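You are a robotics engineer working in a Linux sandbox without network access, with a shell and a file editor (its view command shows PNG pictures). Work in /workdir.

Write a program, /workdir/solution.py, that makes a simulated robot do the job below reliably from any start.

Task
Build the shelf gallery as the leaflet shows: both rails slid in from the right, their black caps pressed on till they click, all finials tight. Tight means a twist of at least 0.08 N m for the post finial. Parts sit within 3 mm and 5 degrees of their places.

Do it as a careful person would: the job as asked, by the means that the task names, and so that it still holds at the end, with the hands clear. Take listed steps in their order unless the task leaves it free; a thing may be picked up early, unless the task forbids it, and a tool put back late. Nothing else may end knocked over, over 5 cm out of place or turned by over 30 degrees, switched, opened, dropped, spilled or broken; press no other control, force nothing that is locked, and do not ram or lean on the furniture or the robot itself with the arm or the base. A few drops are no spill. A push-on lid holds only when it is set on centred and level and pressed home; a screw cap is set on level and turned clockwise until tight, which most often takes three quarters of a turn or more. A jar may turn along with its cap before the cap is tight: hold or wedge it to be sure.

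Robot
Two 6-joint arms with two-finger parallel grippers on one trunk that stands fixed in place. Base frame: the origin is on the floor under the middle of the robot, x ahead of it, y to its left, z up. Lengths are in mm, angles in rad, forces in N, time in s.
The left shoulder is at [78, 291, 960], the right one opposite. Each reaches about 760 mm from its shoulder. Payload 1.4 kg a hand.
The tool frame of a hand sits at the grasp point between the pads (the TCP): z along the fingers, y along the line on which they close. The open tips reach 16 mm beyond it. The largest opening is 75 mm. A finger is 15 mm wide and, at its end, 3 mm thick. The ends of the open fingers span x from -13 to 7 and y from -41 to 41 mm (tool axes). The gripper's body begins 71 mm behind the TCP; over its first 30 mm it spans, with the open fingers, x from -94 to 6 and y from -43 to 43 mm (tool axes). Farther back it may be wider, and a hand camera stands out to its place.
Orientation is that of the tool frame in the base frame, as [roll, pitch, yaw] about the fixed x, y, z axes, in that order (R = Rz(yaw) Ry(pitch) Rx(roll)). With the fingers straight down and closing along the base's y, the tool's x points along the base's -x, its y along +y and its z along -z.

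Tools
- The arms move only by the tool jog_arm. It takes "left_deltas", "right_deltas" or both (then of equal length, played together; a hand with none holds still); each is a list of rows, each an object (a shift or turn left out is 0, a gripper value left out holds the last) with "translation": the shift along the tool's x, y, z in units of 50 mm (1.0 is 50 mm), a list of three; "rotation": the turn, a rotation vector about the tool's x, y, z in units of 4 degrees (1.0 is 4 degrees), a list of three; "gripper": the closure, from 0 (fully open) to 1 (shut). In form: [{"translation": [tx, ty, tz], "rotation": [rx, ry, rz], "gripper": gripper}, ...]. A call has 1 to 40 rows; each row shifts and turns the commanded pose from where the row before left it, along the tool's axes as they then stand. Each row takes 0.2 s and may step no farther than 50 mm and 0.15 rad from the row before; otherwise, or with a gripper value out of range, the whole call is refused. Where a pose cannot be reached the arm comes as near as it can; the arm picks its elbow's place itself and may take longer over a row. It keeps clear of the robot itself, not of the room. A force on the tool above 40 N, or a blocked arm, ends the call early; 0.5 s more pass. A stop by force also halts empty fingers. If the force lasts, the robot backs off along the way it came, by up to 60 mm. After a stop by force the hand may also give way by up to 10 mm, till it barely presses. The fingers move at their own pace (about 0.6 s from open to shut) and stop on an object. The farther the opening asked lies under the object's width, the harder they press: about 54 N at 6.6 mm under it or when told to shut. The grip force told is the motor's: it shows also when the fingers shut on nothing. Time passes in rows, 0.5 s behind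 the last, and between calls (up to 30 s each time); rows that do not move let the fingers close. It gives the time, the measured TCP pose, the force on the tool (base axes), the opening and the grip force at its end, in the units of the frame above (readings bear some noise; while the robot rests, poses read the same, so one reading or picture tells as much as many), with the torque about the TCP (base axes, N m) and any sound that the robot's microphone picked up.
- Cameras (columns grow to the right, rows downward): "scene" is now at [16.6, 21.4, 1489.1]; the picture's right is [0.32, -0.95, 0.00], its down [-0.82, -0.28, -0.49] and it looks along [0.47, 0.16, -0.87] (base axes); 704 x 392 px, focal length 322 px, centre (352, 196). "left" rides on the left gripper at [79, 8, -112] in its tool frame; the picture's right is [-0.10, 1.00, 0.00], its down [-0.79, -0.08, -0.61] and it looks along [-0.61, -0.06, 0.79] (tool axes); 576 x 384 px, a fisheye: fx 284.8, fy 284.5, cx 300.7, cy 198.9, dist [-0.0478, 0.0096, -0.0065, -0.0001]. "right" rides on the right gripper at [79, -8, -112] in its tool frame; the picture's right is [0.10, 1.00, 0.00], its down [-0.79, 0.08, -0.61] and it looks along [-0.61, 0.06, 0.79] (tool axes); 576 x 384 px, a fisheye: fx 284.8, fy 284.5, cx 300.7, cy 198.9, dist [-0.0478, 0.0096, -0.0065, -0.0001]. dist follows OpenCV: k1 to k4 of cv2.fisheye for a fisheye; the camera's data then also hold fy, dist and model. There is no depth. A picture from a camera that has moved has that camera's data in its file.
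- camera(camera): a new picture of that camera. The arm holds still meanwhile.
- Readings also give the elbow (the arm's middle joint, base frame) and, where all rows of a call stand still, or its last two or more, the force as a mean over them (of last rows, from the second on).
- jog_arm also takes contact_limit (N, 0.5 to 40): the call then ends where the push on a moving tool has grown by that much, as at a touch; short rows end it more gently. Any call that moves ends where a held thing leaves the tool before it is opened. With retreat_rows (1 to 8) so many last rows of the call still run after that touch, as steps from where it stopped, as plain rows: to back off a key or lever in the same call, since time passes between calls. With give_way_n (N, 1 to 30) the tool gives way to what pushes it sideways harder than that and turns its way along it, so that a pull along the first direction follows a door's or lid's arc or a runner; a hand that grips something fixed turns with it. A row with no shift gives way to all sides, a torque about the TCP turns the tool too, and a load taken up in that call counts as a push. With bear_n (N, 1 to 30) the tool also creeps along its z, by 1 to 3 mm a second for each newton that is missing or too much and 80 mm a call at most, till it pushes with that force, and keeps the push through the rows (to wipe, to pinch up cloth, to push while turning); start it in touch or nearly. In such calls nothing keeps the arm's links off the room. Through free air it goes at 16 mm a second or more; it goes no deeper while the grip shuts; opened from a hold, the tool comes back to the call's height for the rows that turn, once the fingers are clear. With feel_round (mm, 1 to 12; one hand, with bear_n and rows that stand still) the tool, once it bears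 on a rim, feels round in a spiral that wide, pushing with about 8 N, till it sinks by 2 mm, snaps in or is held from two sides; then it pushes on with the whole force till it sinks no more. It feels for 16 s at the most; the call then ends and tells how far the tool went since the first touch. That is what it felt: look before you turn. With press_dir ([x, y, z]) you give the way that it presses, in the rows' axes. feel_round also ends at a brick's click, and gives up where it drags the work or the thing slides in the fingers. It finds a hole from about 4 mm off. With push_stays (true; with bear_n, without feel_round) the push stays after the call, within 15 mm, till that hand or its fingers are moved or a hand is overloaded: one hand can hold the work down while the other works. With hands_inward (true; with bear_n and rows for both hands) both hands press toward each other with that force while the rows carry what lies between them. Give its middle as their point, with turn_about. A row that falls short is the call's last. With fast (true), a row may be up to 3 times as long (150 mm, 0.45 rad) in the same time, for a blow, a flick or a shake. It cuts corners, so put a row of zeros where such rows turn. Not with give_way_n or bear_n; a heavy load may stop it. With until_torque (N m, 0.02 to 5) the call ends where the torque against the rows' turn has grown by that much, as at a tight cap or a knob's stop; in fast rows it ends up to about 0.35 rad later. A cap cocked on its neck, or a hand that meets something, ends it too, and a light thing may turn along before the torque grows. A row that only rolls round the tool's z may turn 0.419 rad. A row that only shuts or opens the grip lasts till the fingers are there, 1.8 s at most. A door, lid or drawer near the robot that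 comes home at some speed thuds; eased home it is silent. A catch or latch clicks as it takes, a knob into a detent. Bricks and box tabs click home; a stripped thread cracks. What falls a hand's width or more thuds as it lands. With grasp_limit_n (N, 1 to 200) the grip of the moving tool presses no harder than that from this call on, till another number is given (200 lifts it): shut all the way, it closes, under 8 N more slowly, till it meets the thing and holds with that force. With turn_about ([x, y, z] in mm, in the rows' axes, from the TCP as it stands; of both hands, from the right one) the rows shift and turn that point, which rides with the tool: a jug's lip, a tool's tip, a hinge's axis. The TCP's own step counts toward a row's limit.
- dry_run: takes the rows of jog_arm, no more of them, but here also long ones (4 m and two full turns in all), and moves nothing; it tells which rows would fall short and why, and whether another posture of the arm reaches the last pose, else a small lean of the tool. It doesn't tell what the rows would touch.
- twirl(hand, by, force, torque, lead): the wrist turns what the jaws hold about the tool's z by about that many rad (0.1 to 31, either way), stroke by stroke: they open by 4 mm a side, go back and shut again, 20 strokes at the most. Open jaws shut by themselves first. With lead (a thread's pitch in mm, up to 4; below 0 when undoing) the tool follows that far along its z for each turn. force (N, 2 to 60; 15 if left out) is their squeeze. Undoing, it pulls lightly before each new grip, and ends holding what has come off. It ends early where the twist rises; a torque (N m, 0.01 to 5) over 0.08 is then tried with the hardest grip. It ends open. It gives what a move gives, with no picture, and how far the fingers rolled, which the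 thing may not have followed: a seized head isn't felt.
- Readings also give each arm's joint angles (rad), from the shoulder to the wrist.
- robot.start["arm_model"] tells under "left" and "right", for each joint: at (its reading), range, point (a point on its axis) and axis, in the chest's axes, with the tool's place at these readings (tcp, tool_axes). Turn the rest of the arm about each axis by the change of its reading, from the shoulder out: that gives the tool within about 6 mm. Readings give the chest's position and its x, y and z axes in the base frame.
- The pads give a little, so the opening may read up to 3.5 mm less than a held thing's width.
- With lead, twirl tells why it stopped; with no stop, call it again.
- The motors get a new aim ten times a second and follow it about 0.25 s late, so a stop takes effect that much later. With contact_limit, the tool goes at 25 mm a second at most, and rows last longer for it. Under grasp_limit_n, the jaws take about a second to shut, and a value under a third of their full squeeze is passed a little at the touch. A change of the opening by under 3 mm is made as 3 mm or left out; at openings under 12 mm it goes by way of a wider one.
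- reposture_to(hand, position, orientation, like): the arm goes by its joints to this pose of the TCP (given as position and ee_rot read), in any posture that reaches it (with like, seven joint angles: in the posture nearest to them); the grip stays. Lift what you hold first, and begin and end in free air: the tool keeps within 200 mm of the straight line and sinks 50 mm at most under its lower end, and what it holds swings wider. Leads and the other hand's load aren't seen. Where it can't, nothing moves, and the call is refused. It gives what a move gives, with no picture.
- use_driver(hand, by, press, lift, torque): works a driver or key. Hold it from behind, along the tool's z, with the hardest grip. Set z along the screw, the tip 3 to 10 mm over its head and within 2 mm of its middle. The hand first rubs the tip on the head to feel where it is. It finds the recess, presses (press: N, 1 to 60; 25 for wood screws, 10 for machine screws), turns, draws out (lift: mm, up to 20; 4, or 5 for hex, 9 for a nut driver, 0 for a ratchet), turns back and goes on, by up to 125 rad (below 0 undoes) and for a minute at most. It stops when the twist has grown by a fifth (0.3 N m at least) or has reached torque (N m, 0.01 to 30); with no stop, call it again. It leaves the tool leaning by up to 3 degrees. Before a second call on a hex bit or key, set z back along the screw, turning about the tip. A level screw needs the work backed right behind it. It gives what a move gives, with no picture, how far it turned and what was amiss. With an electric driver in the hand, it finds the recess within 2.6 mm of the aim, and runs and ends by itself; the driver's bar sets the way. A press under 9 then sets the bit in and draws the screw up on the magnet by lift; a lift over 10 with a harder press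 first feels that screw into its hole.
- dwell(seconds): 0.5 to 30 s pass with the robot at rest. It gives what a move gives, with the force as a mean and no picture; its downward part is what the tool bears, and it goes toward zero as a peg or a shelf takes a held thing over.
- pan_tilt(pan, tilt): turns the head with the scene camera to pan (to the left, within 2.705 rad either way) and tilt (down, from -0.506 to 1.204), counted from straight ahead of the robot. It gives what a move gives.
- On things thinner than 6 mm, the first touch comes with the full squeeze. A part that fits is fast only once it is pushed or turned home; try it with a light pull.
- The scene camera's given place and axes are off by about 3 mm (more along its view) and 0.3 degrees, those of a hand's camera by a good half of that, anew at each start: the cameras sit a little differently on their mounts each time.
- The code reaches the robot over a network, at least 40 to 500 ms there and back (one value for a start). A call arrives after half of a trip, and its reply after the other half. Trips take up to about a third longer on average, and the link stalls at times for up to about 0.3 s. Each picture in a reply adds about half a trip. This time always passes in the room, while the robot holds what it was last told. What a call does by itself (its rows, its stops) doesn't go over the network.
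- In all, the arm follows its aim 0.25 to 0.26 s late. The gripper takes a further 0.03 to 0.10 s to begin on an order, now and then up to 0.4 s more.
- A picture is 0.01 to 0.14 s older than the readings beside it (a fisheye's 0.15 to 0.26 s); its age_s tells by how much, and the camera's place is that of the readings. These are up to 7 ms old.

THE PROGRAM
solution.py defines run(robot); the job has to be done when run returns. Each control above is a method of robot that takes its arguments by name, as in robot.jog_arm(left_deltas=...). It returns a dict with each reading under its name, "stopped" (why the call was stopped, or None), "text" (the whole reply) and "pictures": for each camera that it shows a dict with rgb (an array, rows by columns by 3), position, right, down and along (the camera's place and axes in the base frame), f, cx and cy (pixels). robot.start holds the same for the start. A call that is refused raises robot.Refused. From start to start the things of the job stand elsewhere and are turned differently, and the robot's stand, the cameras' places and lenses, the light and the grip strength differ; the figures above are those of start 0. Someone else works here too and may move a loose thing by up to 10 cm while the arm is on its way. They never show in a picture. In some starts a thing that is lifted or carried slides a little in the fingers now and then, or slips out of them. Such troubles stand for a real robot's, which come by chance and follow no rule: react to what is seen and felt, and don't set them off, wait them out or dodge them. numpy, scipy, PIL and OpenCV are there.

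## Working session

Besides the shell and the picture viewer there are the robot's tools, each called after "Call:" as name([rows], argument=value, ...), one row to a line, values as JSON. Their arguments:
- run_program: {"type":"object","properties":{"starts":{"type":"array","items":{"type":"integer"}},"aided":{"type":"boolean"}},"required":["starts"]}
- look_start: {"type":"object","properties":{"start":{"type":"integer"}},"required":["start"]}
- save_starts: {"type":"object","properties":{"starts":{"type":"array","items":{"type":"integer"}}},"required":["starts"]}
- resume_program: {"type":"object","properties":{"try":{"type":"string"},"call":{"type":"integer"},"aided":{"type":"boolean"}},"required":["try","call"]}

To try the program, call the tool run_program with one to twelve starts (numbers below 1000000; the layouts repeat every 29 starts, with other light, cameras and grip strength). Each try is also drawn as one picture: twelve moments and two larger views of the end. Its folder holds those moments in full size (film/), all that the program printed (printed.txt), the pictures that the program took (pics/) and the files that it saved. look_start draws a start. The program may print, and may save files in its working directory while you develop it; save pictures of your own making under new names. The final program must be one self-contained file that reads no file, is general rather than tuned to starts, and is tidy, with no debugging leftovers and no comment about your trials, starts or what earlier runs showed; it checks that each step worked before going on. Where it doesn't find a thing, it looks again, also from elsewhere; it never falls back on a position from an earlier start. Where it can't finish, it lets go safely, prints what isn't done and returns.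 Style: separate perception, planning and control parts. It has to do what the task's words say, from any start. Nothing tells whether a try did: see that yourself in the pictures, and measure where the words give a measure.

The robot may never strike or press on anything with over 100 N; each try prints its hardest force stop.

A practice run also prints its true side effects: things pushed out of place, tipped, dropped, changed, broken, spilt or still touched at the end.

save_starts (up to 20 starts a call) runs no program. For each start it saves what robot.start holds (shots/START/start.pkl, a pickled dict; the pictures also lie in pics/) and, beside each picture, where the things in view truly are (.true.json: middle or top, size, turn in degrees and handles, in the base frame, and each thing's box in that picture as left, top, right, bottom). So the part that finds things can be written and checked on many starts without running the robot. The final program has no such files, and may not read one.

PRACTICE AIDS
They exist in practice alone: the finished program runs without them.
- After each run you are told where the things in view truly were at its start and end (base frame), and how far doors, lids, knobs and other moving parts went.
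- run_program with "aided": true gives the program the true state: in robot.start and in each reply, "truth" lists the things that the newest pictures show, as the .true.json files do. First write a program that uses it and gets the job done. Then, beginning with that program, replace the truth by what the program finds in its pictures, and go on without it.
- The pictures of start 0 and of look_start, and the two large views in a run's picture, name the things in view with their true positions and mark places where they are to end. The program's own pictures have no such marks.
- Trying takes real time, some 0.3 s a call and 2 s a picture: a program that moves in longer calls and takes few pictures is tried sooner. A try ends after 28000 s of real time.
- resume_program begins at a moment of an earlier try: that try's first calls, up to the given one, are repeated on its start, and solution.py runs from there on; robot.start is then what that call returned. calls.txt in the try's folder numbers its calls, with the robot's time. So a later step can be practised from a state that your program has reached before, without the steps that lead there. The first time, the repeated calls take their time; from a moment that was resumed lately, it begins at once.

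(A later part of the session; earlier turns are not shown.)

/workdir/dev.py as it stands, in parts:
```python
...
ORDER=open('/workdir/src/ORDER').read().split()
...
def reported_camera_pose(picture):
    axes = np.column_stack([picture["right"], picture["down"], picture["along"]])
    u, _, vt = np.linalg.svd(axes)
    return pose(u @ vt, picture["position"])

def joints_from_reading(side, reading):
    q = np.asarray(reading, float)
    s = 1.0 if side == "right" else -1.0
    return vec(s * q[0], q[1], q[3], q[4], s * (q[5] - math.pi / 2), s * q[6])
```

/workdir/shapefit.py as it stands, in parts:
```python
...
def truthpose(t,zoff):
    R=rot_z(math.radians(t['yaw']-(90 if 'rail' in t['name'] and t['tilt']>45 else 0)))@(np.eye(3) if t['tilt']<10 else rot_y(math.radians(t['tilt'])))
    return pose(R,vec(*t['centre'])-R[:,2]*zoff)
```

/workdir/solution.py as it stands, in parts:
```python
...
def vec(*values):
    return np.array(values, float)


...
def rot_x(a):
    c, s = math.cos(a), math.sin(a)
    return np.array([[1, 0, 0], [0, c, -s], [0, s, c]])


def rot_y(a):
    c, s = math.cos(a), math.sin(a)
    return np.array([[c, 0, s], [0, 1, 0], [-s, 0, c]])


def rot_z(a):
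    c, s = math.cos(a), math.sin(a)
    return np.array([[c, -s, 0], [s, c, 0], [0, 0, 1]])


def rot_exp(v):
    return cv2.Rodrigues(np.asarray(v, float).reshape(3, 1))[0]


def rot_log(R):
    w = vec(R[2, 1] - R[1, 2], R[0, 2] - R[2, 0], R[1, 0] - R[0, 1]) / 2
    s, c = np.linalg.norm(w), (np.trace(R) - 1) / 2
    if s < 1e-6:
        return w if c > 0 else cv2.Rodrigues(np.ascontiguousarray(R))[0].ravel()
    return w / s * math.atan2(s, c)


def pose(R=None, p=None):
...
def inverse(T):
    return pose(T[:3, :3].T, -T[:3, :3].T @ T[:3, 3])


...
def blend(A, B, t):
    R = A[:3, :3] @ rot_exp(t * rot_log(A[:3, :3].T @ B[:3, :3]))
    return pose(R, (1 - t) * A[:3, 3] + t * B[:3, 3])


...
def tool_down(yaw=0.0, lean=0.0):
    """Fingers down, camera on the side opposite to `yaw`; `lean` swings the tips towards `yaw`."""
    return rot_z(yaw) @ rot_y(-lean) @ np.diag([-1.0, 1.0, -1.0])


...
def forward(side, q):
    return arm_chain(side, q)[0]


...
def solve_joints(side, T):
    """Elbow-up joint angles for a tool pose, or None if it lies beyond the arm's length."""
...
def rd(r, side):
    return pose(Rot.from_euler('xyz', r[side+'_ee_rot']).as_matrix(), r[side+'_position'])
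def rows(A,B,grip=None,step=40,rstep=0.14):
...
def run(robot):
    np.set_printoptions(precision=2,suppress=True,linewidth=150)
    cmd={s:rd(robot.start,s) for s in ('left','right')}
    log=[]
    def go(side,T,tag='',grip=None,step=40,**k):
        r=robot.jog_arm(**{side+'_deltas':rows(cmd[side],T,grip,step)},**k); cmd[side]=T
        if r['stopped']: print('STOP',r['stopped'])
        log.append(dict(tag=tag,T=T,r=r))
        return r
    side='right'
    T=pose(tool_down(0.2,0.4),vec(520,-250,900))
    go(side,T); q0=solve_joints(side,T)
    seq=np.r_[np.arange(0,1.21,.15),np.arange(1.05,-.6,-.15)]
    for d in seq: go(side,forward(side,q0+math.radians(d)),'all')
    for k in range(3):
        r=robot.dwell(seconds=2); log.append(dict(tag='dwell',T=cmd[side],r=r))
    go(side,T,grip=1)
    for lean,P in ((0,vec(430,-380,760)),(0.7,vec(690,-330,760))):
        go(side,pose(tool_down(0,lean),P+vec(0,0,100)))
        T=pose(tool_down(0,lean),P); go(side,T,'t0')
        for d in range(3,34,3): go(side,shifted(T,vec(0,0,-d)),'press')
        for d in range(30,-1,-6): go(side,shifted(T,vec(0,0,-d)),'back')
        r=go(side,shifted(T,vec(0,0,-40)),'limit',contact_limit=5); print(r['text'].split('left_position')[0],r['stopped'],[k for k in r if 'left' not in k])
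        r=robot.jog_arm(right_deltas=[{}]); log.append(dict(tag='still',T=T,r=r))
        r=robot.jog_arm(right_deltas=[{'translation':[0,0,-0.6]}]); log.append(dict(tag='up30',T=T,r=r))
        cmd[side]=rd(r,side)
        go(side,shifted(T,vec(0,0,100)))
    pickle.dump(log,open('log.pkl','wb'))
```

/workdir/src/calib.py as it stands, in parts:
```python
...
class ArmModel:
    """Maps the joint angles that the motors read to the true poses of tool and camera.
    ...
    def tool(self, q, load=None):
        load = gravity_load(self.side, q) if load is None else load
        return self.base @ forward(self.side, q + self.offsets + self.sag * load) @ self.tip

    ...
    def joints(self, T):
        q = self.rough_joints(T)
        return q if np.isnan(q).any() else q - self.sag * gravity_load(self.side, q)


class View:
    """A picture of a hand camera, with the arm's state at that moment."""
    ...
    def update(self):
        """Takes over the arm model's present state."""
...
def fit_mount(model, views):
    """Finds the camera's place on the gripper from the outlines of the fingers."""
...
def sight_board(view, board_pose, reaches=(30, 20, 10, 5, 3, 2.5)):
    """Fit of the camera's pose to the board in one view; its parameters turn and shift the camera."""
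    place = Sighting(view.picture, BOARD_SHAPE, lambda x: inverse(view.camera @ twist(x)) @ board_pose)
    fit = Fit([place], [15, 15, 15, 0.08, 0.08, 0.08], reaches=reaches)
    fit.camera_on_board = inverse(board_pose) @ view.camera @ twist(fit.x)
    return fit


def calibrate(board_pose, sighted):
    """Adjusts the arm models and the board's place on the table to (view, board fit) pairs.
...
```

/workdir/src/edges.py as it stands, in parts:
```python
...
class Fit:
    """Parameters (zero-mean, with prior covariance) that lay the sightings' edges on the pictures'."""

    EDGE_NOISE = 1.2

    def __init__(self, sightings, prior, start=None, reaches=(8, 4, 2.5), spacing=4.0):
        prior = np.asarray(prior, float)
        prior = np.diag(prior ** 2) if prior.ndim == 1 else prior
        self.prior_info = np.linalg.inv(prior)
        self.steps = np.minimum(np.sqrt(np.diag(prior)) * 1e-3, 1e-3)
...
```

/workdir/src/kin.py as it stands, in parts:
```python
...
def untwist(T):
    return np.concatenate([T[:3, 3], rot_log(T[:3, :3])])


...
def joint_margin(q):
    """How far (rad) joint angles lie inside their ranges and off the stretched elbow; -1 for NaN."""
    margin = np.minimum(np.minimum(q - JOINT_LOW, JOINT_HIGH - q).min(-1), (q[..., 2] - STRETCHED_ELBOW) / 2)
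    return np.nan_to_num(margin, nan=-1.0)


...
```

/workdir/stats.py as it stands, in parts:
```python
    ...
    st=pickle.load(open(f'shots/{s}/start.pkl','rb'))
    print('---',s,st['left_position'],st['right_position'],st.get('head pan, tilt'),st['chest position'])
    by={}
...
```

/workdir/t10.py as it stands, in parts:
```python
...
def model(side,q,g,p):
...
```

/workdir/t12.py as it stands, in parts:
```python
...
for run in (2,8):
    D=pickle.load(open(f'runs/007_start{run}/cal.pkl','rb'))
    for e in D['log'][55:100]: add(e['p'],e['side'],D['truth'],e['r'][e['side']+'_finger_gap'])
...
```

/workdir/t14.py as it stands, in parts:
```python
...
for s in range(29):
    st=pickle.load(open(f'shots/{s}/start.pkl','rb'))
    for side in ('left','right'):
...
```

```bash
cd /workdir && python - <<'EOF'
from dev import *
from scipy.spatial.transform import Rotation as Rot
for side in ('left','right'):
    X=[]
    for s in range(29):
        r=pickle.load(open(f'shots/{s}/start.pkl','rb'))
        T=pose(Rot.from_euler('xyz', r[side+'_ee_rot']).as_matrix(), r[side+'_position'])
        X.append(untwist(inverse(T@CAMERA_MOUNT[side])@reported_camera_pose(r['pictures'][side])))
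    X=np.array(X)*vec(1,1,1,57,57,57); print(X.mean(0),X.std(0))
for s in range(29):
    r=pickle.load(open(f'shots/{s}/start.pkl','rb')); print(s,r['left_position'],r['right_position'],end=' | ' if s%2==0 else '\n')
EOF
cat > src/arm.py <<'EOF'


# ----------------------------------------------------------------------------
# Control: one arm, moved by rows and corrected from its readings
# ----------------------------------------------------------------------------
class Setback(Exception):
    """A step did not go as planned; the job looks again and retries."""


class Arm:
    """Poses are true ones, as the calibrated model gives them; `read` and `aim` are as the motors count."""

    OPEN = 75.0
    ROW_SHIFT, ROW_TURN, MAX_ROWS = 32.0, 0.11, 40

    def __init__(self, robot, side):
        self.robot, self.side, self.model = robot, side, ArmModel(side)
        self.note(robot.start)
        self.aim = self.read
        self.table_tint = None

    def note(self, reply):
        side = self.side
        roll, pitch, yaw = reply[side + "_ee_rot"]
        self.read = pose(rot_z(yaw) @ rot_y(pitch) @ rot_x(roll), reply[side + "_position"])
        self.q = self.joints_at(self.read, reply[side + "_joint angles"])
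        self.pose = self.model.tool(self.q)
        self.gap = reply[side + "_finger_gap"]
        self.force = vec(*reply.get(side + "_mean force", reply[side + "_wrist_force"]))
        self.reply = reply

    def joints_at(self, read, angles):
        q = solve_joints(self.side, read)
        s = 1.0 if self.side == "right" else -1.0
        coarse = vec(s * angles[0], angles[1], angles[3], angles[4], s * (angles[5] - math.pi / 2), s * angles[6])
        return q if np.abs(q - coarse).max() < 0.02 else coarse

    def as_read(self, T):
        """The pose that the motors read when the tool truly is at T."""
        q = self.model.joints(T)
        if np.isnan(q).any():
            raise Setback("a pose lies out of reach")
        return forward(self.side, q)

    def look(self):
        raw = self.robot.camera(camera=self.side)["pictures"][self.side]
        axes = np.column_stack([raw["right"], raw["down"], raw["along"]])
        read = pose(rot_exp(rot_log(axes)), raw["position"]) @ inverse(CAMERA_MOUNT[self.side])
        q = self.joints_at(read, self.reply[self.side + "_joint angles"])
        view = View(raw, self.model, q, self.gap, self.table_tint)
        if view.picture.table_share > 0.15:
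            self.table_tint = view.picture.tint
        return view

    def rows_along(self, path, pace=1.0):
        """Rows that lead the aim along a path of poses, starting and ending gently."""
        lengths = [max(d / self.ROW_SHIFT, a / self.ROW_TURN) / pace for d, a in map(pose_gap, path, path[1:])]
        marks = np.concatenate([[0], np.cumsum(lengths)])
        count = math.ceil(marks[-1] + min(marks[-1], 1.5) + 1e-6)
        steps = np.minimum(np.minimum(np.arange(count), np.arange(count)[::-1]) * 0.4 + 0.4, 1)
        poses = [path[0]]
        for mark in np.cumsum(steps) / steps.sum() * marks[-1]:
            k = min(np.searchsorted(marks, mark, "right") - 1, len(lengths) - 1)
            poses.append(blend(path[k], path[k + 1], (mark - marks[k]) / lengths[k] if lengths[k] > 1e-9 else 1))
        return [row_between(A, B) for A, B in zip(poses, poses[1:])]

    def jog(self, rows, **options):
        """Plays rows; returns why they stopped early, or None."""
        for k in range(0, len(rows), self.MAX_ROWS):
            part = rows[k:k + self.MAX_ROWS]
            self.note(self.robot.jog_arm(**{self.side + "_deltas": part}, **options))
            if self.reply["stopped"]:
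                self.aim = self.read
                return self.reply["stopped"]
        return None

    def glide(self, path, pace=1.0, gap=None):
        """Moves through free air along poses as the motors read them."""
        rows = self.rows_along([self.aim] + path, pace) + [{}]
        if gap is not None:
            rows[0]["gripper"] = 1 - gap / self.OPEN
        stopped = self.jog(rows)
        if stopped:
            raise Setback(stopped)
        self.aim = path[-1]

    def swing(self, waypoints, pace=1.0, gap=None):
        """Moves by the joints through the waypoints."""
        path = [forward(self.side, q) for q in joint_steps([self.q] + list(waypoints), 0.05)]
        self.glide(path[1:], pace, gap)


def row_between(A, B):
    step = untwist(inverse(A) @ B)
    return {"translation": (step[:3] / 50).tolist(), "rotation": (step[3:] / math.radians(4)).tolist()}


def joint_steps(waypoints, step):
    out = [waypoints[0]]
    for a, b in zip(waypoints, waypoints[1:]):
        out += list(np.linspace(a, b, int(np.abs(b - a).max() / step) + 2)[1:])
    return out
EOF
echo "kin cam solid edges parts calib arm" > src/ORDER
cat > build.py <<'EOF'
import sys
parts=[open(f'/workdir/src/{f}.py').read() for f in open('/workdir/src/ORDER').read().split()]
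parts+=[open(f).read() for f in sys.argv[1:]]
src=''.join(parts); compile(src,'solution.py','exec')
open('/workdir/solution.py','w').write(src); print(src.count('\n'),'lines')
EOF
mkdir -p x; cat > x/survey.py <<'EOF'

import pickle
def run(robot):
    arms={s:Arm(robot,s) for s in ('left','right')}
    truth=robot.start.get('truth')
    log=[]
    def go(side,x,y,z,yaw,lean,snap=True):
        a=arms[side]; T=pose(tool_down(math.radians(yaw),math.radians(lean)),vec(x,y,z))
        q=a.model.joints(T)
        if joint_margin(q)<0.02: print('skip',side,x,y); return
        a.swing([q])
        if snap:
            r=robot.camera(camera=side); log.append(dict(side=side,raw=r['pictures'][side],q=a.q,gap=a.gap,truth=r.get('truth'),aim=a.aim,read=a.read))
    go('right',250,-450,980,-20,0,False)
    for p in [(330,200,930,-15,25),(300,80,900,-10,0),(450,130,890,-50,20),(540,250,900,-60,40),(590,400,900,0,45),(480,360,890,50,15),(430,560,900,-70,30),(420,570,900,20,30),(290,480,900,45,0),(270,320,900,-5,0)]:
        go('left',*p)
    go('left',250,450,980,20,0,False)
    for p in [(350,-80,930,25,25),(300,-110,900,10,0),(440,0,890,60,30),(540,-130,900,60,40),(590,-230,900,0,45),(470,-150,890,-35,15),(430,-360,900,70,30),(380,-330,900,5,15)]:
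        go('right',*p)
    go('right',250,-450,980,-20,0,False)
    pickle.dump(log,open('survey.pkl','wb'))
EOF
python build.py x/survey.py
```

```text
[-0.005 -0.062  0.051  0.007  0.009  0.002] [0.767 0.515 0.455 0.064 0.075 0.053]
[-0.055  0.058  0.002 -0.001  0.008 -0.007] [0.329 0.335 0.205 0.066 0.06  0.062]
0 [297.2, 151.5, 999.2] [335.5, -513.6, 950.8] | 1 [274.8, 190.0, 1014.5] [258.6, -87.2, 996.4]
2 [331.4, 519.5, 952.9] [259.4, -468.8, 1021.9] | 3 [313.7, 544.6, 953.0] [309.5, -124.3, 953.4]
4 [278.8, 575.0, 953.5] [320.3, -90.4, 952.9] | 5 [297.0, 152.5, 987.3] [280.6, -434.5, 988.0]
6 [309.7, 124.1, 1008.1] [316.0, -104.7, 952.9] | 7 [312.4, 117.9, 952.0] [304.6, -136.2, 1004.9]
8 [295.1, 296.5, 951.6] [381.5, -437.8, 948.4] | 9 [310.7, 120.3, 953.5] [248.5, -483.0, 977.5]
10 [252.5, 475.1, 1009.6] [361.2, -161.1, 952.7] | 11 [268.8, 456.7, 951.6] [317.3, -538.6, 952.3]
12 [326.4, 222.7, 981.8] [295.9, -410.7, 978.5] | 13 [319.4, 536.5, 952.0] [312.2, -117.9, 986.1]
14 [324.7, 81.4, 951.7] [332.4, -212.3, 951.9] | 15 [326.1, 221.3, 987.2] [294.6, -411.3, 950.3]
16 [353.2, 174.6, 952.0] [320.6, -530.5, 952.4] | 17 [220.7, 501.7, 1008.2] [292.6, -414.4, 951.3]
18 [312.3, 544.3, 953.3] [323.6, -84.5, 953.0] | 19 [348.3, 497.4, 952.0] [294.4, -156.5, 1022.7]
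20 [347.9, 186.1, 951.5] [350.2, -495.0, 951.6] | 21 [355.0, 174.5, 953.3] [327.0, -524.3, 953.1]
22 [319.8, 92.6, 953.4] [303.0, -140.9, 1008.2] | 23 [355.2, 173.5, 952.9] [306.2, -131.3, 986.7]
24 [336.6, 512.6, 952.9] [316.3, -535.5, 952.5] | 25 [207.0, 513.8, 999.4] [299.5, -399.3, 949.7]
26 [357.8, 164.1, 950.9] [352.7, -495.8, 951.6] | 27 [313.4, 544.5, 946.5] [341.6, -507.2, 951.9]
28 [257.3, 85.6, 1002.6] [304.3, -135.7, 993.1] | 846 lines
```

```bash
cd /workdir && cat > t15.py <<'EOF'
from shapefit import *
import time
from scipy.spatial.transform import Rotation as Rot
for run in (2,8):
    D=pickle.load(open(f'runs/007_start{run}/cal.pkl','rb'))
    B=truthpose([t for t in D['truth'] if 'board' in t['name']][0],12)
    M={s:ArmModel(s) for s in ('left','right')}; V=[];Q=[]
    for e in D['log']:
        if e['tag']!='rand': continue
        s=e['side']; r=e['r']; T=pose(Rot.from_euler('xyz', r[s+'_ee_rot']).as_matrix(), r[s+'_position'])
        Q.append([solve_joints(s,T),joints_from_reading(s,r[s+'_joint angles']),solve_joints(s,reported_camera_pose(e['p'])@inverse(CAMERA_MOUNT[s]))])
        V.append(View(e['p'],M[s],Q[-1][0],r[s+'_finger_gap']))
    for s in M: fit_mount(M[s],[v for v in V if v.model.side==s][:4])
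    for v in V: v.update()
    S=[(v,sight_board(v,B)) for v in V]
    for k in range(3):
        for v,q in zip(V,Q): v.q=q[k]
        B2,mis=calibrate(B,S)
        for s in M:
            E=np.array([untwist(inverse(B2@f.camera_on_board@inverse(v.model.mount))@v.model.tool(v.q)) for v,f in S if v.model.side==s])
            print(run,s,['pose','joints','camera'][k],np.sqrt((E**2).mean(0))*vec(1,1,1,57,57,57),np.median(np.abs(E),0)*1.48*vec(1,1,1,57,57,57))
EOF
python t15.py
```

```text
2 left pose [1.043 0.751 0.645 0.161 0.261 0.138] [0.541 0.642 0.639 0.136 0.164 0.141]
2 right pose [0.744 0.837 1.055 0.135 0.165 0.14 ] [0.865 0.986 0.789 0.127 0.164 0.153]
2 left joints [1.017 0.787 0.627 0.153 0.268 0.128] [0.66  0.78  0.536 0.148 0.137 0.091]
2 right joints [0.776 0.938 1.085 0.143 0.173 0.167] [0.81  1.165 0.809 0.14  0.157 0.194]
2 left camera [1.267 0.764 0.605 0.159 0.246 0.115] [0.465 0.79  0.386 0.124 0.154 0.108]
2 right camera [0.754 0.813 1.076 0.137 0.164 0.14 ] [0.849 0.94  0.721 0.153 0.145 0.176]
8 left pose [0.572 0.724 0.581 0.174 0.158 0.162] [0.738 0.61  0.417 0.091 0.149 0.163]
8 right pose [0.656 0.711 0.625 0.119 0.136 0.109] [0.68  0.61  0.642 0.142 0.134 0.138]
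8 left joints [0.58  0.71  0.628 0.176 0.162 0.163] [0.693 0.722 0.463 0.115 0.147 0.136]
8 right joints [0.735 0.827 0.696 0.13  0.135 0.112] [0.87  0.7   0.8   0.176 0.124 0.143]
8 left camera [0.567 0.701 0.582 0.181 0.156 0.153] [0.638 0.659 0.458 0.106 0.14  0.136]
8 right camera [0.669 0.733 0.617 0.113 0.126 0.101] [0.619 0.626 0.457 0.129 0.115 0.126]
```

Call:
run_program(starts=[0,3,7,13,16,17,20,22,23,25,26,28], aided=true)

```text
start 0: the program ran to its end; ended at 75 s after 37 calls; force stops 0; side effects: none; picture: runs/009_start0/film.png
truly, at the start (base frame, mm): oak shelf board middle [568.0, 107.0, 742.0], turned -100.0 degrees; gallery post middle [630.0, 388.0, 778.0], turned 119.0 degrees; gallery post middle [767.0, 388.0, 778.0], turned -156.0 degrees; gallery post middle [359.0, 424.0, 778.0], turned 55.0 degrees; gallery post middle [467.0, 518.0, 778.0], turned 90.0 degrees; gallery post middle [519.0, 359.0, 778.0], turned 173.0 degrees; gallery rail middle [358.0, -45.0, 750.0], turned -179.0 degrees; gallery rail middle [408.0, -44.0, 750.0], turned -179.0 degrees; post finial middle [482.0, -187.0, 740.0], turned -82.0 degrees; post finial middle [525.0, -151.0, 740.0], turned 68.0 degrees; post finial middle [564.0, -239.0, 740.0], turned 49.0 degrees; post finial middle [686.0, -158.0, 740.0], turned 144.0 degrees; post finial middle [570.0, -313.0, 740.0], turned -33.0 degrees; rail end cap middle [365.0, 221.0, 746.0], turned 166.0 degrees; rail end cap middle [414.0, 209.0, 746.0], turned 166.0 degrees; end cap rest middle [391.0, 215.0, 735.0], turned -104.0 degrees
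truly, at the end (base frame, mm): oak shelf board middle [568.0, 107.0, 742.0], turned -100.0 degrees; gallery post middle [630.0, 388.0, 778.0], turned 119.0 degrees; gallery post middle [767.0, 388.0, 778.0], turned -156.0 degrees; gallery post middle [359.0, 424.0, 778.0], turned 55.0 degrees; gallery post middle [467.0, 518.0, 778.0], turned 90.0 degrees; gallery post middle [519.0, 359.0, 778.0], turned 173.0 degrees; gallery rail middle [358.0, -45.0, 750.0], turned -179.0 degrees; gallery rail middle [408.0, -44.0, 750.0], turned -179.0 degrees; post finial middle [482.0, -187.0, 740.0], turned -82.0 degrees; post finial middle [525.0, -151.0, 740.0], turned 68.0 degrees; post finial middle [564.0, -239.0, 740.0], turned 49.0 degrees; post finial middle [686.0, -158.0, 740.0], turned 144.0 degrees; post finial middle [570.0, -313.0, 740.0], turned -33.0 degrees; rail end cap middle [365.0, 221.0, 746.0], turned 166.0 degrees; rail end cap middle [414.0, 209.0, 746.0], turned 166.0 degrees; end cap rest middle [391.0, 215.0, 735.0], turned -104.0 degrees
skip left 430 560

start 3: the program ran to its end; ended at 67 s after 37 calls; force stops 0; side effects: none; picture: runs/009_start3/film.png
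truly, at the start (base frame, mm): oak shelf board middle [509.0, 91.0, 742.0], turned 108.0 degrees; gallery post middle [470.0, 643.0, 778.0], turned 118.0 degrees; gallery post middle [674.0, 308.0, 778.0], turned -33.0 degrees; gallery post middle [589.0, 554.0, 778.0], turned -81.0 degrees; gallery post middle [530.0, 552.0, 778.0], turned -156.0 degrees; gallery post middle [659.0, 465.0, 778.0], turned -26.0 degrees; gallery rail middle [267.0, 30.0, 750.0], turned -172.0 degrees; gallery rail middle [316.0, 37.0, 750.0], turned -172.0 degrees; post finial middle [360.0, -185.0, 740.0], turned -54.0 degrees; post finial middle [348.0, -278.0, 740.0], turned -41.0 degrees; post finial middle [370.0, -336.0, 740.0], turned 174.0 degrees; post finial middle [463.0, -264.0, 740.0], turned 178.0 degrees; post finial middle [439.0, -304.0, 740.0], turned -10.0 degrees; rail end cap middle [270.0, 354.0, 746.0], turned -160.0 degrees; rail end cap middle [317.0, 372.0, 746.0], turned -160.0 degrees; post holder middle [450.0, 455.0, 742.0], turned -90.0 degrees
truly, at the end (base frame, mm): oak shelf board middle [509.0, 91.0, 742.0], turned 108.0 degrees; gallery post middle [470.0, 643.0, 778.0], turned 118.0 degrees; gallery post middle [674.0, 308.0, 778.0], turned -33.0 degrees; gallery post middle [589.0, 554.0, 778.0], turned -81.0 degrees; gallery post middle [530.0, 552.0, 778.0], turned -156.0 degrees; gallery post middle [659.0, 465.0, 778.0], turned -26.0 degrees; gallery rail middle [267.0, 30.0, 750.0], turned -172.0 degrees; gallery rail middle [316.0, 37.0, 750.0], turned -172.0 degrees; post finial middle [360.0, -185.0, 740.0], turned -54.0 degrees; post finial middle [348.0, -278.0, 740.0], turned -41.0 degrees; post finial middle [370.0, -336.0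, 740.0], turned 174.0 degrees; post finial middle [463.0, -264.0, 740.0], turned 178.0 degrees; post finial middle [439.0, -304.0, 740.0], turned -10.0 degrees; rail end cap middle [270.0, 354.0, 746.0], turned -160.0 degrees; rail end cap middle [317.0, 372.0, 746.0], turned -160.0 degrees; end cap rest middle [294.0, 363.0, 735.0], turned -70.0 degrees
skip left 430 560

start 7: the program ran to its end; ended at 70 s after 37 calls; force stops 0; side effects: none; picture: runs/009_start7/film.png
truly, at the start (base frame, mm): oak shelf board middle [479.0, 65.0, 742.0], turned -83.0 degrees; gallery post middle [239.0, 232.0, 778.0], turned -12.0 degrees; gallery post middle [571.0, 388.0, 778.0], turned -61.0 degrees; gallery post middle [327.0, 203.0, 778.0], turned 49.0 degrees; gallery post middle [634.0, 495.0, 778.0], turned -70.0 degrees; gallery post middle [502.0, 363.0, 740.0], turned -158.0 degrees; gallery rail middle [267.0, -32.0, 750.0], turned 180.0 degrees; gallery rail middle [317.0, -32.0, 750.0], turned 180.0 degrees; post finial middle [390.0, -232.0, 740.0], turned -32.0 degrees; post finial middle [323.0, -286.0, 740.0], turned 123.0 degrees; post finial middle [532.0, -393.0, 740.0], turned -84.0 degrees; post finial middle [565.0, -215.0, 740.0], turned -83.0 degrees; post finial middle [465.0, -228.0, 740.0], turned 37.0 degrees; rail end cap middle [265.0, 293.0, 746.0], turned -179.0 degrees; rail end cap middle [315.0, 294.0, 746.0], turned -179.0 degrees; rail rest middle [292.0, -35.0, 740.0], turned -90.0 degrees
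truly, at the end (base frame, mm): oak shelf board middle [479.0, 65.0, 742.0], turned -83.0 degrees; gallery post middle [239.0, 232.0, 778.0], turned -12.0 degrees; gallery post middle [571.0, 388.0, 778.0], turned -61.0 degrees; gallery post middle [327.0, 203.0, 778.0], turned 49.0 degrees; gallery post middle [634.0, 495.0, 778.0], turned -70.0 degrees; gallery post middle [502.0, 363.0, 740.0], turned -158.0 degrees; gallery rail middle [267.0, -32.0, 750.0], turned 180.0 degrees; gallery rail middle [317.0, -32.0, 750.0], turned 180.0 degrees; post finial middle [390.0, -232.0, 740.0], turned -32.0 degrees; post finial middle [323.0, -286.0, 740.0], turned 123.0 degrees; post finial middle [532.0, -393.0, 740.0], turned -84.0 degrees; post finial middle [565.0, -215.0, 740.0], turned -83.0 degrees; post finial middle [465.0, -228.0, 740.0], turned 37.0 degrees; rail end cap middle [265.0, 293.0, 746.0], turned -179.0 degrees; rail end cap middle [315.0, 294.0, 746.0], turned -179.0 degrees; post holder middle [391.0, 420.0, 742.0], turned -122.0 degrees
skip left 430 560

start 13: the program ran to its end; ended at 69 s after 37 calls; force stops 0; side effects: none; picture: runs/009_start13/film.png
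truly, at the start (base frame, mm): oak shelf board middle [566.0, 155.0, 742.0], turned -91.0 degrees; gallery post middle [561.0, 391.0, 778.0], turned -138.0 degrees; gallery post middle [378.0, 481.0, 778.0], turned -99.0 degrees; gallery post middle [382.0, 273.0, 778.0], turned 94.0 degrees; gallery post middle [456.0, 245.0, 778.0], turned -112.0 degrees; gallery post middle [692.0, 243.0, 778.0], turned -36.0 degrees; gallery rail middle [343.0, 46.0, 750.0], turned -180.0 degrees; gallery rail middle [393.0, 47.0, 750.0], turned -180.0 degrees; post finial middle [683.0, -116.0, 740.0], turned 176.0 degrees; post finial middle [424.0, -212.0, 740.0], turned 57.0 degrees; post finial middle [520.0, -366.0, 740.0], turned 129.0 degrees; post finial middle [684.0, -179.0, 740.0], turned -23.0 degrees; post finial middle [768.0, -297.0, 740.0], turned -98.0 degrees; rail end cap middle [399.0, 335.0, 746.0], turned -170.0 degrees; rail end cap middle [448.0, 344.0, 746.0], turned -170.0 degrees; rail rest middle [368.0, 43.0, 740.0], turned -90.0 degrees
truly, at the end (base frame, mm): oak shelf board middle [566.0, 155.0, 742.0], turned -91.0 degrees; gallery post middle [561.0, 391.0, 778.0], turned -138.0 degrees; gallery post middle [378.0, 481.0, 778.0], turned -99.0 degrees; gallery post middle [382.0, 273.0, 778.0], turned 94.0 degrees; gallery post middle [456.0, 245.0, 778.0], turned -112.0 degrees; gallery post middle [692.0, 243.0, 778.0], turned -36.0 degrees; gallery rail middle [343.0, 46.0, 750.0], turned -180.0 degrees; gallery rail middle [393.0, 47.0, 750.0], turned -180.0 degrees; post finial middle [683.0, -116.0, 740.0], turned 176.0 degrees; post finial middle [424.0, -212.0, 740.0], turned 57.0 degrees; post finial middle [520.0, -366.0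, 740.0], turned 129.0 degrees; post finial middle [684.0, -179.0, 740.0], turned -23.0 degrees; post finial middle [768.0, -297.0, 740.0], turned -98.0 degrees; rail end cap middle [399.0, 335.0, 746.0], turned -170.0 degrees; rail end cap middle [448.0, 344.0, 746.0], turned -170.0 degrees; end cap rest middle [425.0, 340.0, 735.0], turned -80.0 degrees
skip left 430 560

start 16: the program ran to its end; ended at 59 s after 37 calls; force stops 0; side effects: none; picture: runs/009_start16/film.png
truly, at the start (base frame, mm): oak shelf board middle [494.0, 9.0, 742.0], turned -91.0 degrees; gallery post middle [462.0, 259.0, 778.0], turned 124.0 degrees; gallery post middle [332.0, 312.0, 778.0], turned 133.0 degrees; gallery post middle [393.0, 479.0, 778.0], turned -44.0 degrees; gallery post middle [683.0, 207.0, 778.0], turned 146.0 degrees; gallery post middle [675.0, 121.0, 778.0], turned 162.0 degrees; gallery rail middle [322.0, 3.0, 750.0], turned 174.0 degrees; gallery rail middle [371.0, -2.0, 750.0], turned 174.0 degrees; post finial middle [429.0, -245.0, 740.0], turned 169.0 degrees; post finial middle [538.0, -270.0, 740.0], turned -73.0 degrees; post finial middle [375.0, -284.0, 740.0], turned 100.0 degrees; post finial middle [643.0, -163.0, 740.0], turned 12.0 degrees; post finial middle [671.0, -299.0, 740.0], turned -10.0 degrees; rail end cap middle [296.0, 229.0, 746.0], turned -168.0 degrees; rail end cap middle [345.0, 240.0, 746.0], turned -168.0 degrees; end cap rest middle [322.0, 235.0, 735.0], turned -78.0 degrees
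truly, at the end (base frame, mm): oak shelf board middle [494.0, 9.0, 742.0], turned -91.0 degrees; gallery post middle [462.0, 259.0, 778.0], turned 124.0 degrees; gallery post middle [332.0, 312.0, 778.0], turned 133.0 degrees; gallery post middle [393.0, 479.0, 778.0], turned -44.0 degrees; gallery post middle [683.0, 207.0, 778.0], turned 146.0 degrees; gallery post middle [675.0, 121.0, 778.0], turned 162.0 degrees; gallery rail middle [322.0, 3.0, 750.0], turned 174.0 degrees; gallery rail middle [371.0, -2.0, 750.0], turned 174.0 degrees; post finial middle [429.0, -245.0, 740.0], turned 169.0 degrees; post finial middle [538.0, -270.0, 740.0], turned -73.0 degrees; post finial middle [375.0, -284.0, 740.0], turned 100.0 degrees; post finial middle [643.0, -163.0, 740.0], turned 12.0 degrees; post finial middle [671.0, -299.0, 740.0], turned -10.0 degrees; rail end cap middle [296.0, 229.0, 746.0], turned -168.0 degrees; rail end cap middle [345.0, 240.0, 746.0], turned -168.0 degrees; end cap rest middle [322.0, 235.0, 735.0], turned -78.0 degrees
skip left 430 560

start 17: the program ran to its end; ended at 62 s after 37 calls; force stops 0; side effects: none; picture: runs/009_start17/film.png
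truly, at the start (base frame, mm): oak shelf board middle [537.0, 221.0, 742.0], turned -102.0 degrees; gallery post middle [665.0, 574.0, 778.0], turned 118.0 degrees; gallery post middle [368.0, 340.0, 778.0], turned -51.0 degrees; gallery post middle [604.0, 513.0, 778.0], turned 73.0 degrees; gallery post middle [333.0, 625.0, 778.0], turned 63.0 degrees; gallery post middle [313.0, 501.0, 778.0], turned 76.0 degrees; gallery rail middle [329.0, 59.0, 750.0], turned -178.0 degrees; gallery rail middle [379.0, 61.0, 750.0], turned -178.0 degrees; post finial middle [454.0, -30.0, 740.0], turned -70.0 degrees; post finial middle [556.0, -116.0, 740.0], turned -39.0 degrees; post finial middle [523.0, -197.0, 746.0], turned 72.0 degrees; post finial middle [584.0, -24.0, 740.0], turned 140.0 degrees; post finial middle [625.0, -171.0, 740.0], turned 5.0 degrees; rail end cap middle [298.0, 402.0, 746.0], turned -155.0 degrees; rail end cap middle [344.0, 423.0, 746.0], turned -155.0 degrees; end cap rest middle [322.0, 413.0, 735.0], turned -65.0 degrees
truly, at the end (base frame, mm): oak shelf board middle [537.0, 221.0, 742.0], turned -102.0 degrees; gallery post middle [665.0, 574.0, 778.0], turned 118.0 degrees; gallery post middle [368.0, 340.0, 778.0], turned -51.0 degrees; gallery post middle [604.0, 513.0, 778.0], turned 73.0 degrees; gallery post middle [333.0, 625.0, 778.0], turned 63.0 degrees; gallery post middle [313.0, 501.0, 778.0], turned 76.0 degrees; gallery rail middle [329.0, 59.0, 750.0], turned -178.0 degrees; gallery rail middle [379.0, 61.0, 750.0], turned -178.0 degrees; post finial middle [454.0, -30.0, 740.0], turned -70.0 degrees; post finial middle [556.0, -116.0, 740.0], turned -39.0 degrees; post finial middle [523.0, -197.0, 746.0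], turned 72.0 degrees; post finial middle [584.0, -24.0, 740.0], turned 140.0 degrees; post finial middle [625.0, -171.0, 740.0], turned 5.0 degrees; rail end cap middle [298.0, 402.0, 746.0], turned -155.0 degrees; rail end cap middle [344.0, 423.0, 746.0], turned -155.0 degrees; end cap rest middle [322.0, 413.0, 735.0], turned -65.0 degrees
skip left 430 560

start 20: the program ran to its end; ended at 73 s after 37 calls; force stops 0; side effects: none; picture: runs/009_start20/film.png
truly, at the start (base frame, mm): oak shelf board middle [552.0, 139.0, 742.0], turned -88.0 degrees; gallery post middle [466.0, 606.0, 740.0], turned 139.0 degrees; gallery post middle [306.0, 254.0, 778.0], turned -78.0 degrees; gallery post middle [417.0, 496.0, 740.0], turned 98.0 degrees; gallery post middle [428.0, 331.0, 778.0], turned 165.0 degrees; gallery post middle [675.0, 343.0, 778.0], turned 74.0 degrees; gallery rail middle [329.0, 29.0, 750.0], turned 175.0 degrees; gallery rail middle [378.0, 25.0, 750.0], turned 175.0 degrees; post finial middle [490.0, -133.0, 740.0], turned 115.0 degrees; post finial middle [539.0, -180.0, 740.0], turned 63.0 degrees; post finial middle [513.0, -327.0, 740.0], turned 134.0 degrees; post finial middle [646.0, -165.0, 740.0], turned -11.0 degrees; post finial middle [718.0, -252.0, 740.0], turned -98.0 degrees; rail end cap middle [359.0, 440.0, 746.0], turned -179.0 degrees; rail end cap middle [409.0, 441.0, 746.0], turned -179.0 degrees; rail rest middle [354.0, 24.0, 740.0], turned -95.0 degrees
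truly, at the end (base frame, mm): oak shelf board middle [552.0, 139.0, 742.0], turned -88.0 degrees; gallery post middle [466.0, 606.0, 740.0], turned 139.0 degrees; gallery post middle [306.0, 254.0, 778.0], turned -78.0 degrees; gallery post middle [417.0, 496.0, 740.0], turned 98.0 degrees; gallery post middle [428.0, 331.0, 778.0], turned 165.0 degrees; gallery post middle [675.0, 343.0, 778.0], turned 74.0 degrees; gallery rail middle [329.0, 29.0, 750.0], turned 175.0 degrees; gallery rail middle [378.0, 25.0, 750.0], turned 175.0 degrees; post finial middle [490.0, -133.0, 740.0], turned 115.0 degrees; post finial middle [539.0, -180.0, 740.0], turned 63.0 degrees; post finial middle [513.0, -327.0, 740.0], turned 134.0 degrees; post finial middle [646.0, -165.0, 740.0], turned -11.0 degrees; post finial middle [718.0, -252.0, 740.0], turned -98.0 degrees; rail end cap middle [359.0, 440.0, 746.0], turned -179.0 degrees; rail end cap middle [409.0, 441.0, 746.0], turned -179.0 degrees; end cap rest middle [385.0, 440.0, 735.0], turned -89.0 degrees
skip left 430 560

start 22: the program ran to its end; ended at 65 s after 37 calls; force stops 0; side effects: none; picture: runs/009_start22/film.png
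truly, at the start (base frame, mm): oak shelf board middle [574.0, 31.0, 742.0], turned 105.0 degrees; gallery post middle [290.0, 211.0, 778.0], turned -145.0 degrees; gallery post middle [298.0, 468.0, 778.0], turned 143.0 degrees; gallery post middle [400.0, 472.0, 778.0], turned 16.0 degrees; gallery post middle [435.0, 358.0, 778.0], turned 142.0 degrees; gallery post middle [365.0, 218.0, 778.0], turned 33.0 degrees; gallery rail middle [313.0, -44.0, 750.0], turned 176.0 degrees; gallery rail middle [363.0, -47.0, 750.0], turned 176.0 degrees; post finial middle [432.0, -222.0, 740.0], turned -176.0 degrees; post finial middle [492.0, -265.0, 740.0], turned 59.0 degrees; post finial middle [603.0, -285.0, 740.0], turned -173.0 degrees; post finial middle [510.0, -213.0, 746.0], turned 98.0 degrees; post finial middle [472.0, -382.0, 740.0], turned 143.0 degrees; rail end cap middle [331.0, 286.0, 746.0], turned -173.0 degrees; rail end cap middle [381.0, 292.0, 746.0], turned -173.0 degrees; rail rest middle [339.0, -49.0, 740.0], turned -94.0 degrees
truly, at the end (base frame, mm): oak shelf board middle [574.0, 31.0, 742.0], turned 105.0 degrees; gallery post middle [290.0, 211.0, 778.0], turned -145.0 degrees; gallery post middle [298.0, 468.0, 778.0], turned 143.0 degrees; gallery post middle [400.0, 472.0, 778.0], turned 16.0 degrees; gallery post middle [435.0, 358.0, 778.0], turned 142.0 degrees; gallery post middle [365.0, 218.0, 778.0], turned 33.0 degrees; gallery rail middle [313.0, -44.0, 750.0], turned 176.0 degrees; gallery rail middle [363.0, -47.0, 750.0], turned 176.0 degrees; post finial middle [432.0, -222.0, 740.0], turned -176.0 degrees; post finial middle [492.0, -265.0, 740.0], turned 59.0 degrees; post finial middle [603.0, -285.0, 740.0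], turned -173.0 degrees; post finial middle [510.0, -213.0, 746.0], turned 98.0 degrees; post finial middle [472.0, -382.0, 740.0], turned 143.0 degrees; rail end cap middle [331.0, 286.0, 746.0], turned -173.0 degrees; rail end cap middle [381.0, 292.0, 746.0], turned -173.0 degrees; end cap rest middle [357.0, 289.0, 735.0], turned -82.0 degrees
skip left 430 560

start 23: the program ran to its end; ended at 57 s after 37 calls; force stops 0; side effects: none; picture: runs/009_start23/film.png
truly, at the start (base frame, mm): oak shelf board middle [663.0, 77.0, 742.0], turned -106.0 degrees; gallery post middle [556.0, 334.0, 784.0], turned -133.0 degrees; gallery post middle [813.0, 432.0, 778.0], turned 46.0 degrees; gallery post middle [439.0, 289.0, 778.0], turned 1.0 degrees; gallery post middle [576.0, 545.0, 778.0], turned 38.0 degrees; gallery post middle [477.0, 431.0, 778.0], turned -82.0 degrees; gallery rail middle [426.0, 33.0, 750.0], turned 166.0 degrees; gallery rail middle [474.0, 21.0, 750.0], turned 166.0 degrees; post finial middle [450.0, -222.0, 740.0], turned 44.0 degrees; post finial middle [522.0, -204.0, 740.0], turned -84.0 degrees; post finial middle [501.0, -286.0, 740.0], turned -71.0 degrees; post finial middle [570.0, -270.0, 740.0], turned 7.0 degrees; post finial middle [581.0, -359.0, 740.0], turned -63.0 degrees; rail end cap middle [400.0, 347.0, 746.0], turned -154.0 degrees; rail end cap middle [445.0, 369.0, 746.0], turned -154.0 degrees; rail rest middle [450.0, 23.0, 740.0], turned -104.0 degrees
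truly, at the end (base frame, mm): oak shelf board middle [663.0, 77.0, 742.0], turned -106.0 degrees; gallery post middle [556.0, 334.0, 784.0], turned -133.0 degrees; gallery post middle [813.0, 432.0, 778.0], turned 46.0 degrees; gallery post middle [439.0, 289.0, 778.0], turned 1.0 degrees; gallery post middle [576.0, 545.0, 778.0], turned 38.0 degrees; gallery post middle [477.0, 431.0, 778.0], turned -82.0 degrees; gallery rail middle [426.0, 33.0, 750.0], turned 166.0 degrees; gallery rail middle [474.0, 21.0, 750.0], turned 166.0 degrees; post finial middle [450.0, -222.0, 740.0], turned 44.0 degrees; post finial middle [522.0, -204.0, 740.0], turned -84.0 degrees; post finial middle [501.0, -286.0, 740.0], turned -71.0 degrees; post finial middle [570.0, -270.0, 740.0], turned 7.0 degrees; post finial middle [581.0, -359.0, 740.0], turned -63.0 degrees; rail end cap middle [400.0, 347.0, 746.0], turned -154.0 degrees; rail end cap middle [445.0, 369.0, 746.0], turned -154.0 degrees; end cap rest middle [423.0, 358.0, 735.0], turned -64.0 degrees
skip left 430 560

start 25: the program ran to its end; ended at 63 s after 37 calls; force stops 0; side effects: none; picture: runs/009_start25/film.png
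truly, at the start (base frame, mm): oak shelf board middle [556.0, 264.0, 742.0], turned 101.0 degrees; gallery post middle [379.0, 594.0, 778.0], turned -28.0 degrees; gallery post middle [511.0, 707.0, 740.0], turned -143.0 degrees; gallery post middle [692.0, 505.0, 778.0], turned -21.0 degrees; gallery post middle [339.0, 318.0, 778.0], turned -55.0 degrees; gallery post middle [379.0, 521.0, 778.0], turned 92.0 degrees; gallery rail middle [350.0, 103.0, 750.0], turned -179.0 degrees; gallery rail middle [400.0, 104.0, 750.0], turned -179.0 degrees; post finial middle [489.0, -88.0, 740.0], turned 68.0 degrees; post finial middle [453.0, -143.0, 740.0], turned -156.0 degrees; post finial middle [489.0, -202.0, 740.0], turned 90.0 degrees; post finial middle [492.0, 8.0, 740.0], turned 52.0 degrees; post finial middle [571.0, -40.0, 740.0], turned -57.0 degrees; rail end cap middle [349.0, 419.0, 746.0], turned -158.0 degrees; rail end cap middle [396.0, 438.0, 746.0], turned -158.0 degrees; end cap rest middle [373.0, 429.0, 735.0], turned -68.0 degrees
truly, at the end (base frame, mm): oak shelf board middle [556.0, 264.0, 742.0], turned 101.0 degrees; gallery post middle [379.0, 594.0, 778.0], turned -28.0 degrees; gallery post middle [511.0, 707.0, 740.0], turned -143.0 degrees; gallery post middle [692.0, 505.0, 778.0], turned -21.0 degrees; gallery post middle [339.0, 318.0, 778.0], turned -55.0 degrees; gallery post middle [379.0, 521.0, 778.0], turned 92.0 degrees; gallery rail middle [350.0, 103.0, 750.0], turned -179.0 degrees; gallery rail middle [400.0, 104.0, 750.0], turned -179.0 degrees; post finial middle [489.0, -88.0, 740.0], turned 68.0 degrees; post finial middle [453.0, -143.0, 740.0], turned -156.0 degrees; post finial middle [489.0, -202.0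, 740.0], turned 90.0 degrees; post finial middle [492.0, 8.0, 740.0], turned 52.0 degrees; post finial middle [571.0, -40.0, 740.0], turned -57.0 degrees; rail end cap middle [349.0, 419.0, 746.0], turned -158.0 degrees; rail end cap middle [396.0, 438.0, 746.0], turned -158.0 degrees; end cap rest middle [373.0, 429.0, 735.0], turned -68.0 degrees
skip left 430 560

start 26: the program ran to its end; ended at 58 s after 37 calls; force stops 0; side effects: none; picture: runs/009_start26/film.png
truly, at the start (base frame, mm): oak shelf board middle [525.0, 183.0, 742.0], turned -91.0 degrees; gallery post middle [602.0, 549.0, 778.0], turned -17.0 degrees; gallery post middle [494.0, 439.0, 740.0], turned -136.0 degrees; gallery post middle [634.0, 247.0, 778.0], turned 88.0 degrees; gallery post middle [280.0, 340.0, 778.0], turned -161.0 degrees; gallery post middle [411.0, 275.0, 778.0], turned -102.0 degrees; gallery rail middle [314.0, 63.0, 750.0], turned -178.0 degrees; gallery rail middle [364.0, 65.0, 750.0], turned -178.0 degrees; post finial middle [483.0, -64.0, 740.0], turned -100.0 degrees; post finial middle [587.0, -188.0, 740.0], turned 24.0 degrees; post finial middle [440.0, -190.0, 740.0], turned 43.0 degrees; post finial middle [633.0, 19.0, 740.0], turned -171.0 degrees; post finial middle [633.0, -120.0, 740.0], turned 143.0 degrees; rail end cap middle [294.0, 405.0, 746.0], turned 175.0 degrees; rail end cap middle [344.0, 400.0, 746.0], turned 175.0 degrees; rail rest middle [340.0, 60.0, 740.0], turned -88.0 degrees
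truly, at the end (base frame, mm): oak shelf board middle [525.0, 183.0, 742.0], turned -91.0 degrees; gallery post middle [602.0, 549.0, 778.0], turned -17.0 degrees; gallery post middle [494.0, 439.0, 740.0], turned -136.0 degrees; gallery post middle [634.0, 247.0, 778.0], turned 88.0 degrees; gallery post middle [280.0, 340.0, 778.0], turned -161.0 degrees; gallery post middle [411.0, 275.0, 778.0], turned -102.0 degrees; gallery rail middle [314.0, 63.0, 750.0], turned -178.0 degrees; gallery rail middle [364.0, 65.0, 750.0], turned -178.0 degrees; post finial middle [483.0, -64.0, 740.0], turned -100.0 degrees; post finial middle [587.0, -188.0, 740.0], turned 24.0 degrees; post finial middle [440.0, -190.0, 740.0], turned 43.0 degrees; post finial middle [633.0, 19.0, 740.0], turned -171.0 degrees; post finial middle [633.0, -120.0, 740.0], turned 143.0 degrees; rail end cap middle [294.0, 405.0, 746.0], turned 175.0 degrees; rail end cap middle [344.0, 400.0, 746.0], turned 175.0 degrees; end cap rest middle [320.0, 402.0, 735.0], turned -95.0 degrees
skip left 430 560

start 28: the program ran to its end; ended at 58 s after 37 calls; force stops 0; side effects: none; picture: runs/009_start28/film.png
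truly, at the start (base frame, mm): oak shelf board middle [511.0, 109.0, 742.0], turned 92.0 degrees; gallery post middle [552.0, 608.0, 778.0], turned -104.0 degrees; gallery post middle [341.0, 250.0, 778.0], turned 141.0 degrees; gallery post middle [625.0, 342.0, 778.0], turned 17.0 degrees; gallery post middle [290.0, 220.0, 778.0], turned 137.0 degrees; gallery post middle [313.0, 484.0, 778.0], turned 64.0 degrees; gallery rail middle [292.0, -44.0, 750.0], turned -175.0 degrees; gallery rail middle [342.0, -40.0, 750.0], turned -175.0 degrees; post finial middle [428.0, -170.0, 740.0], turned 124.0 degrees; post finial middle [578.0, -194.0, 740.0], turned 49.0 degrees; post finial middle [341.0, -288.0, 740.0], turned 58.0 degrees; post finial middle [649.0, -279.0, 740.0], turned 12.0 degrees; post finial middle [485.0, -347.0, 740.0], turned -91.0 degrees; rail end cap middle [260.0, 354.0, 746.0], turned -157.0 degrees; rail end cap middle [306.0, 373.0, 746.0], turned -157.0 degrees; rail rest middle [318.0, -46.0, 740.0], turned -85.0 degrees
truly, at the end (base frame, mm): oak shelf board middle [511.0, 109.0, 742.0], turned 92.0 degrees; gallery post middle [552.0, 608.0, 778.0], turned -104.0 degrees; gallery post middle [341.0, 250.0, 778.0], turned 141.0 degrees; gallery post middle [625.0, 342.0, 778.0], turned 17.0 degrees; gallery post middle [290.0, 220.0, 778.0], turned 137.0 degrees; gallery post middle [313.0, 484.0, 778.0], turned 64.0 degrees; gallery rail middle [292.0, -44.0, 750.0], turned -175.0 degrees; gallery rail middle [342.0, -40.0, 750.0], turned -175.0 degrees; post finial middle [428.0, -170.0, 740.0], turned 124.0 degrees; post finial middle [578.0, -194.0, 740.0], turned 49.0 degrees; post finial middle [341.0, -288.0, 740.0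], turned 58.0 degrees; post finial middle [649.0, -279.0, 740.0], turned 12.0 degrees; post finial middle [485.0, -347.0, 740.0], turned -91.0 degrees; rail end cap middle [260.0, 354.0, 746.0], turned -157.0 degrees; rail end cap middle [306.0, 373.0, 746.0], turned -157.0 degrees; end cap rest middle [284.0, 364.0, 735.0], turned -67.0 degrees
skip left 430 560
```

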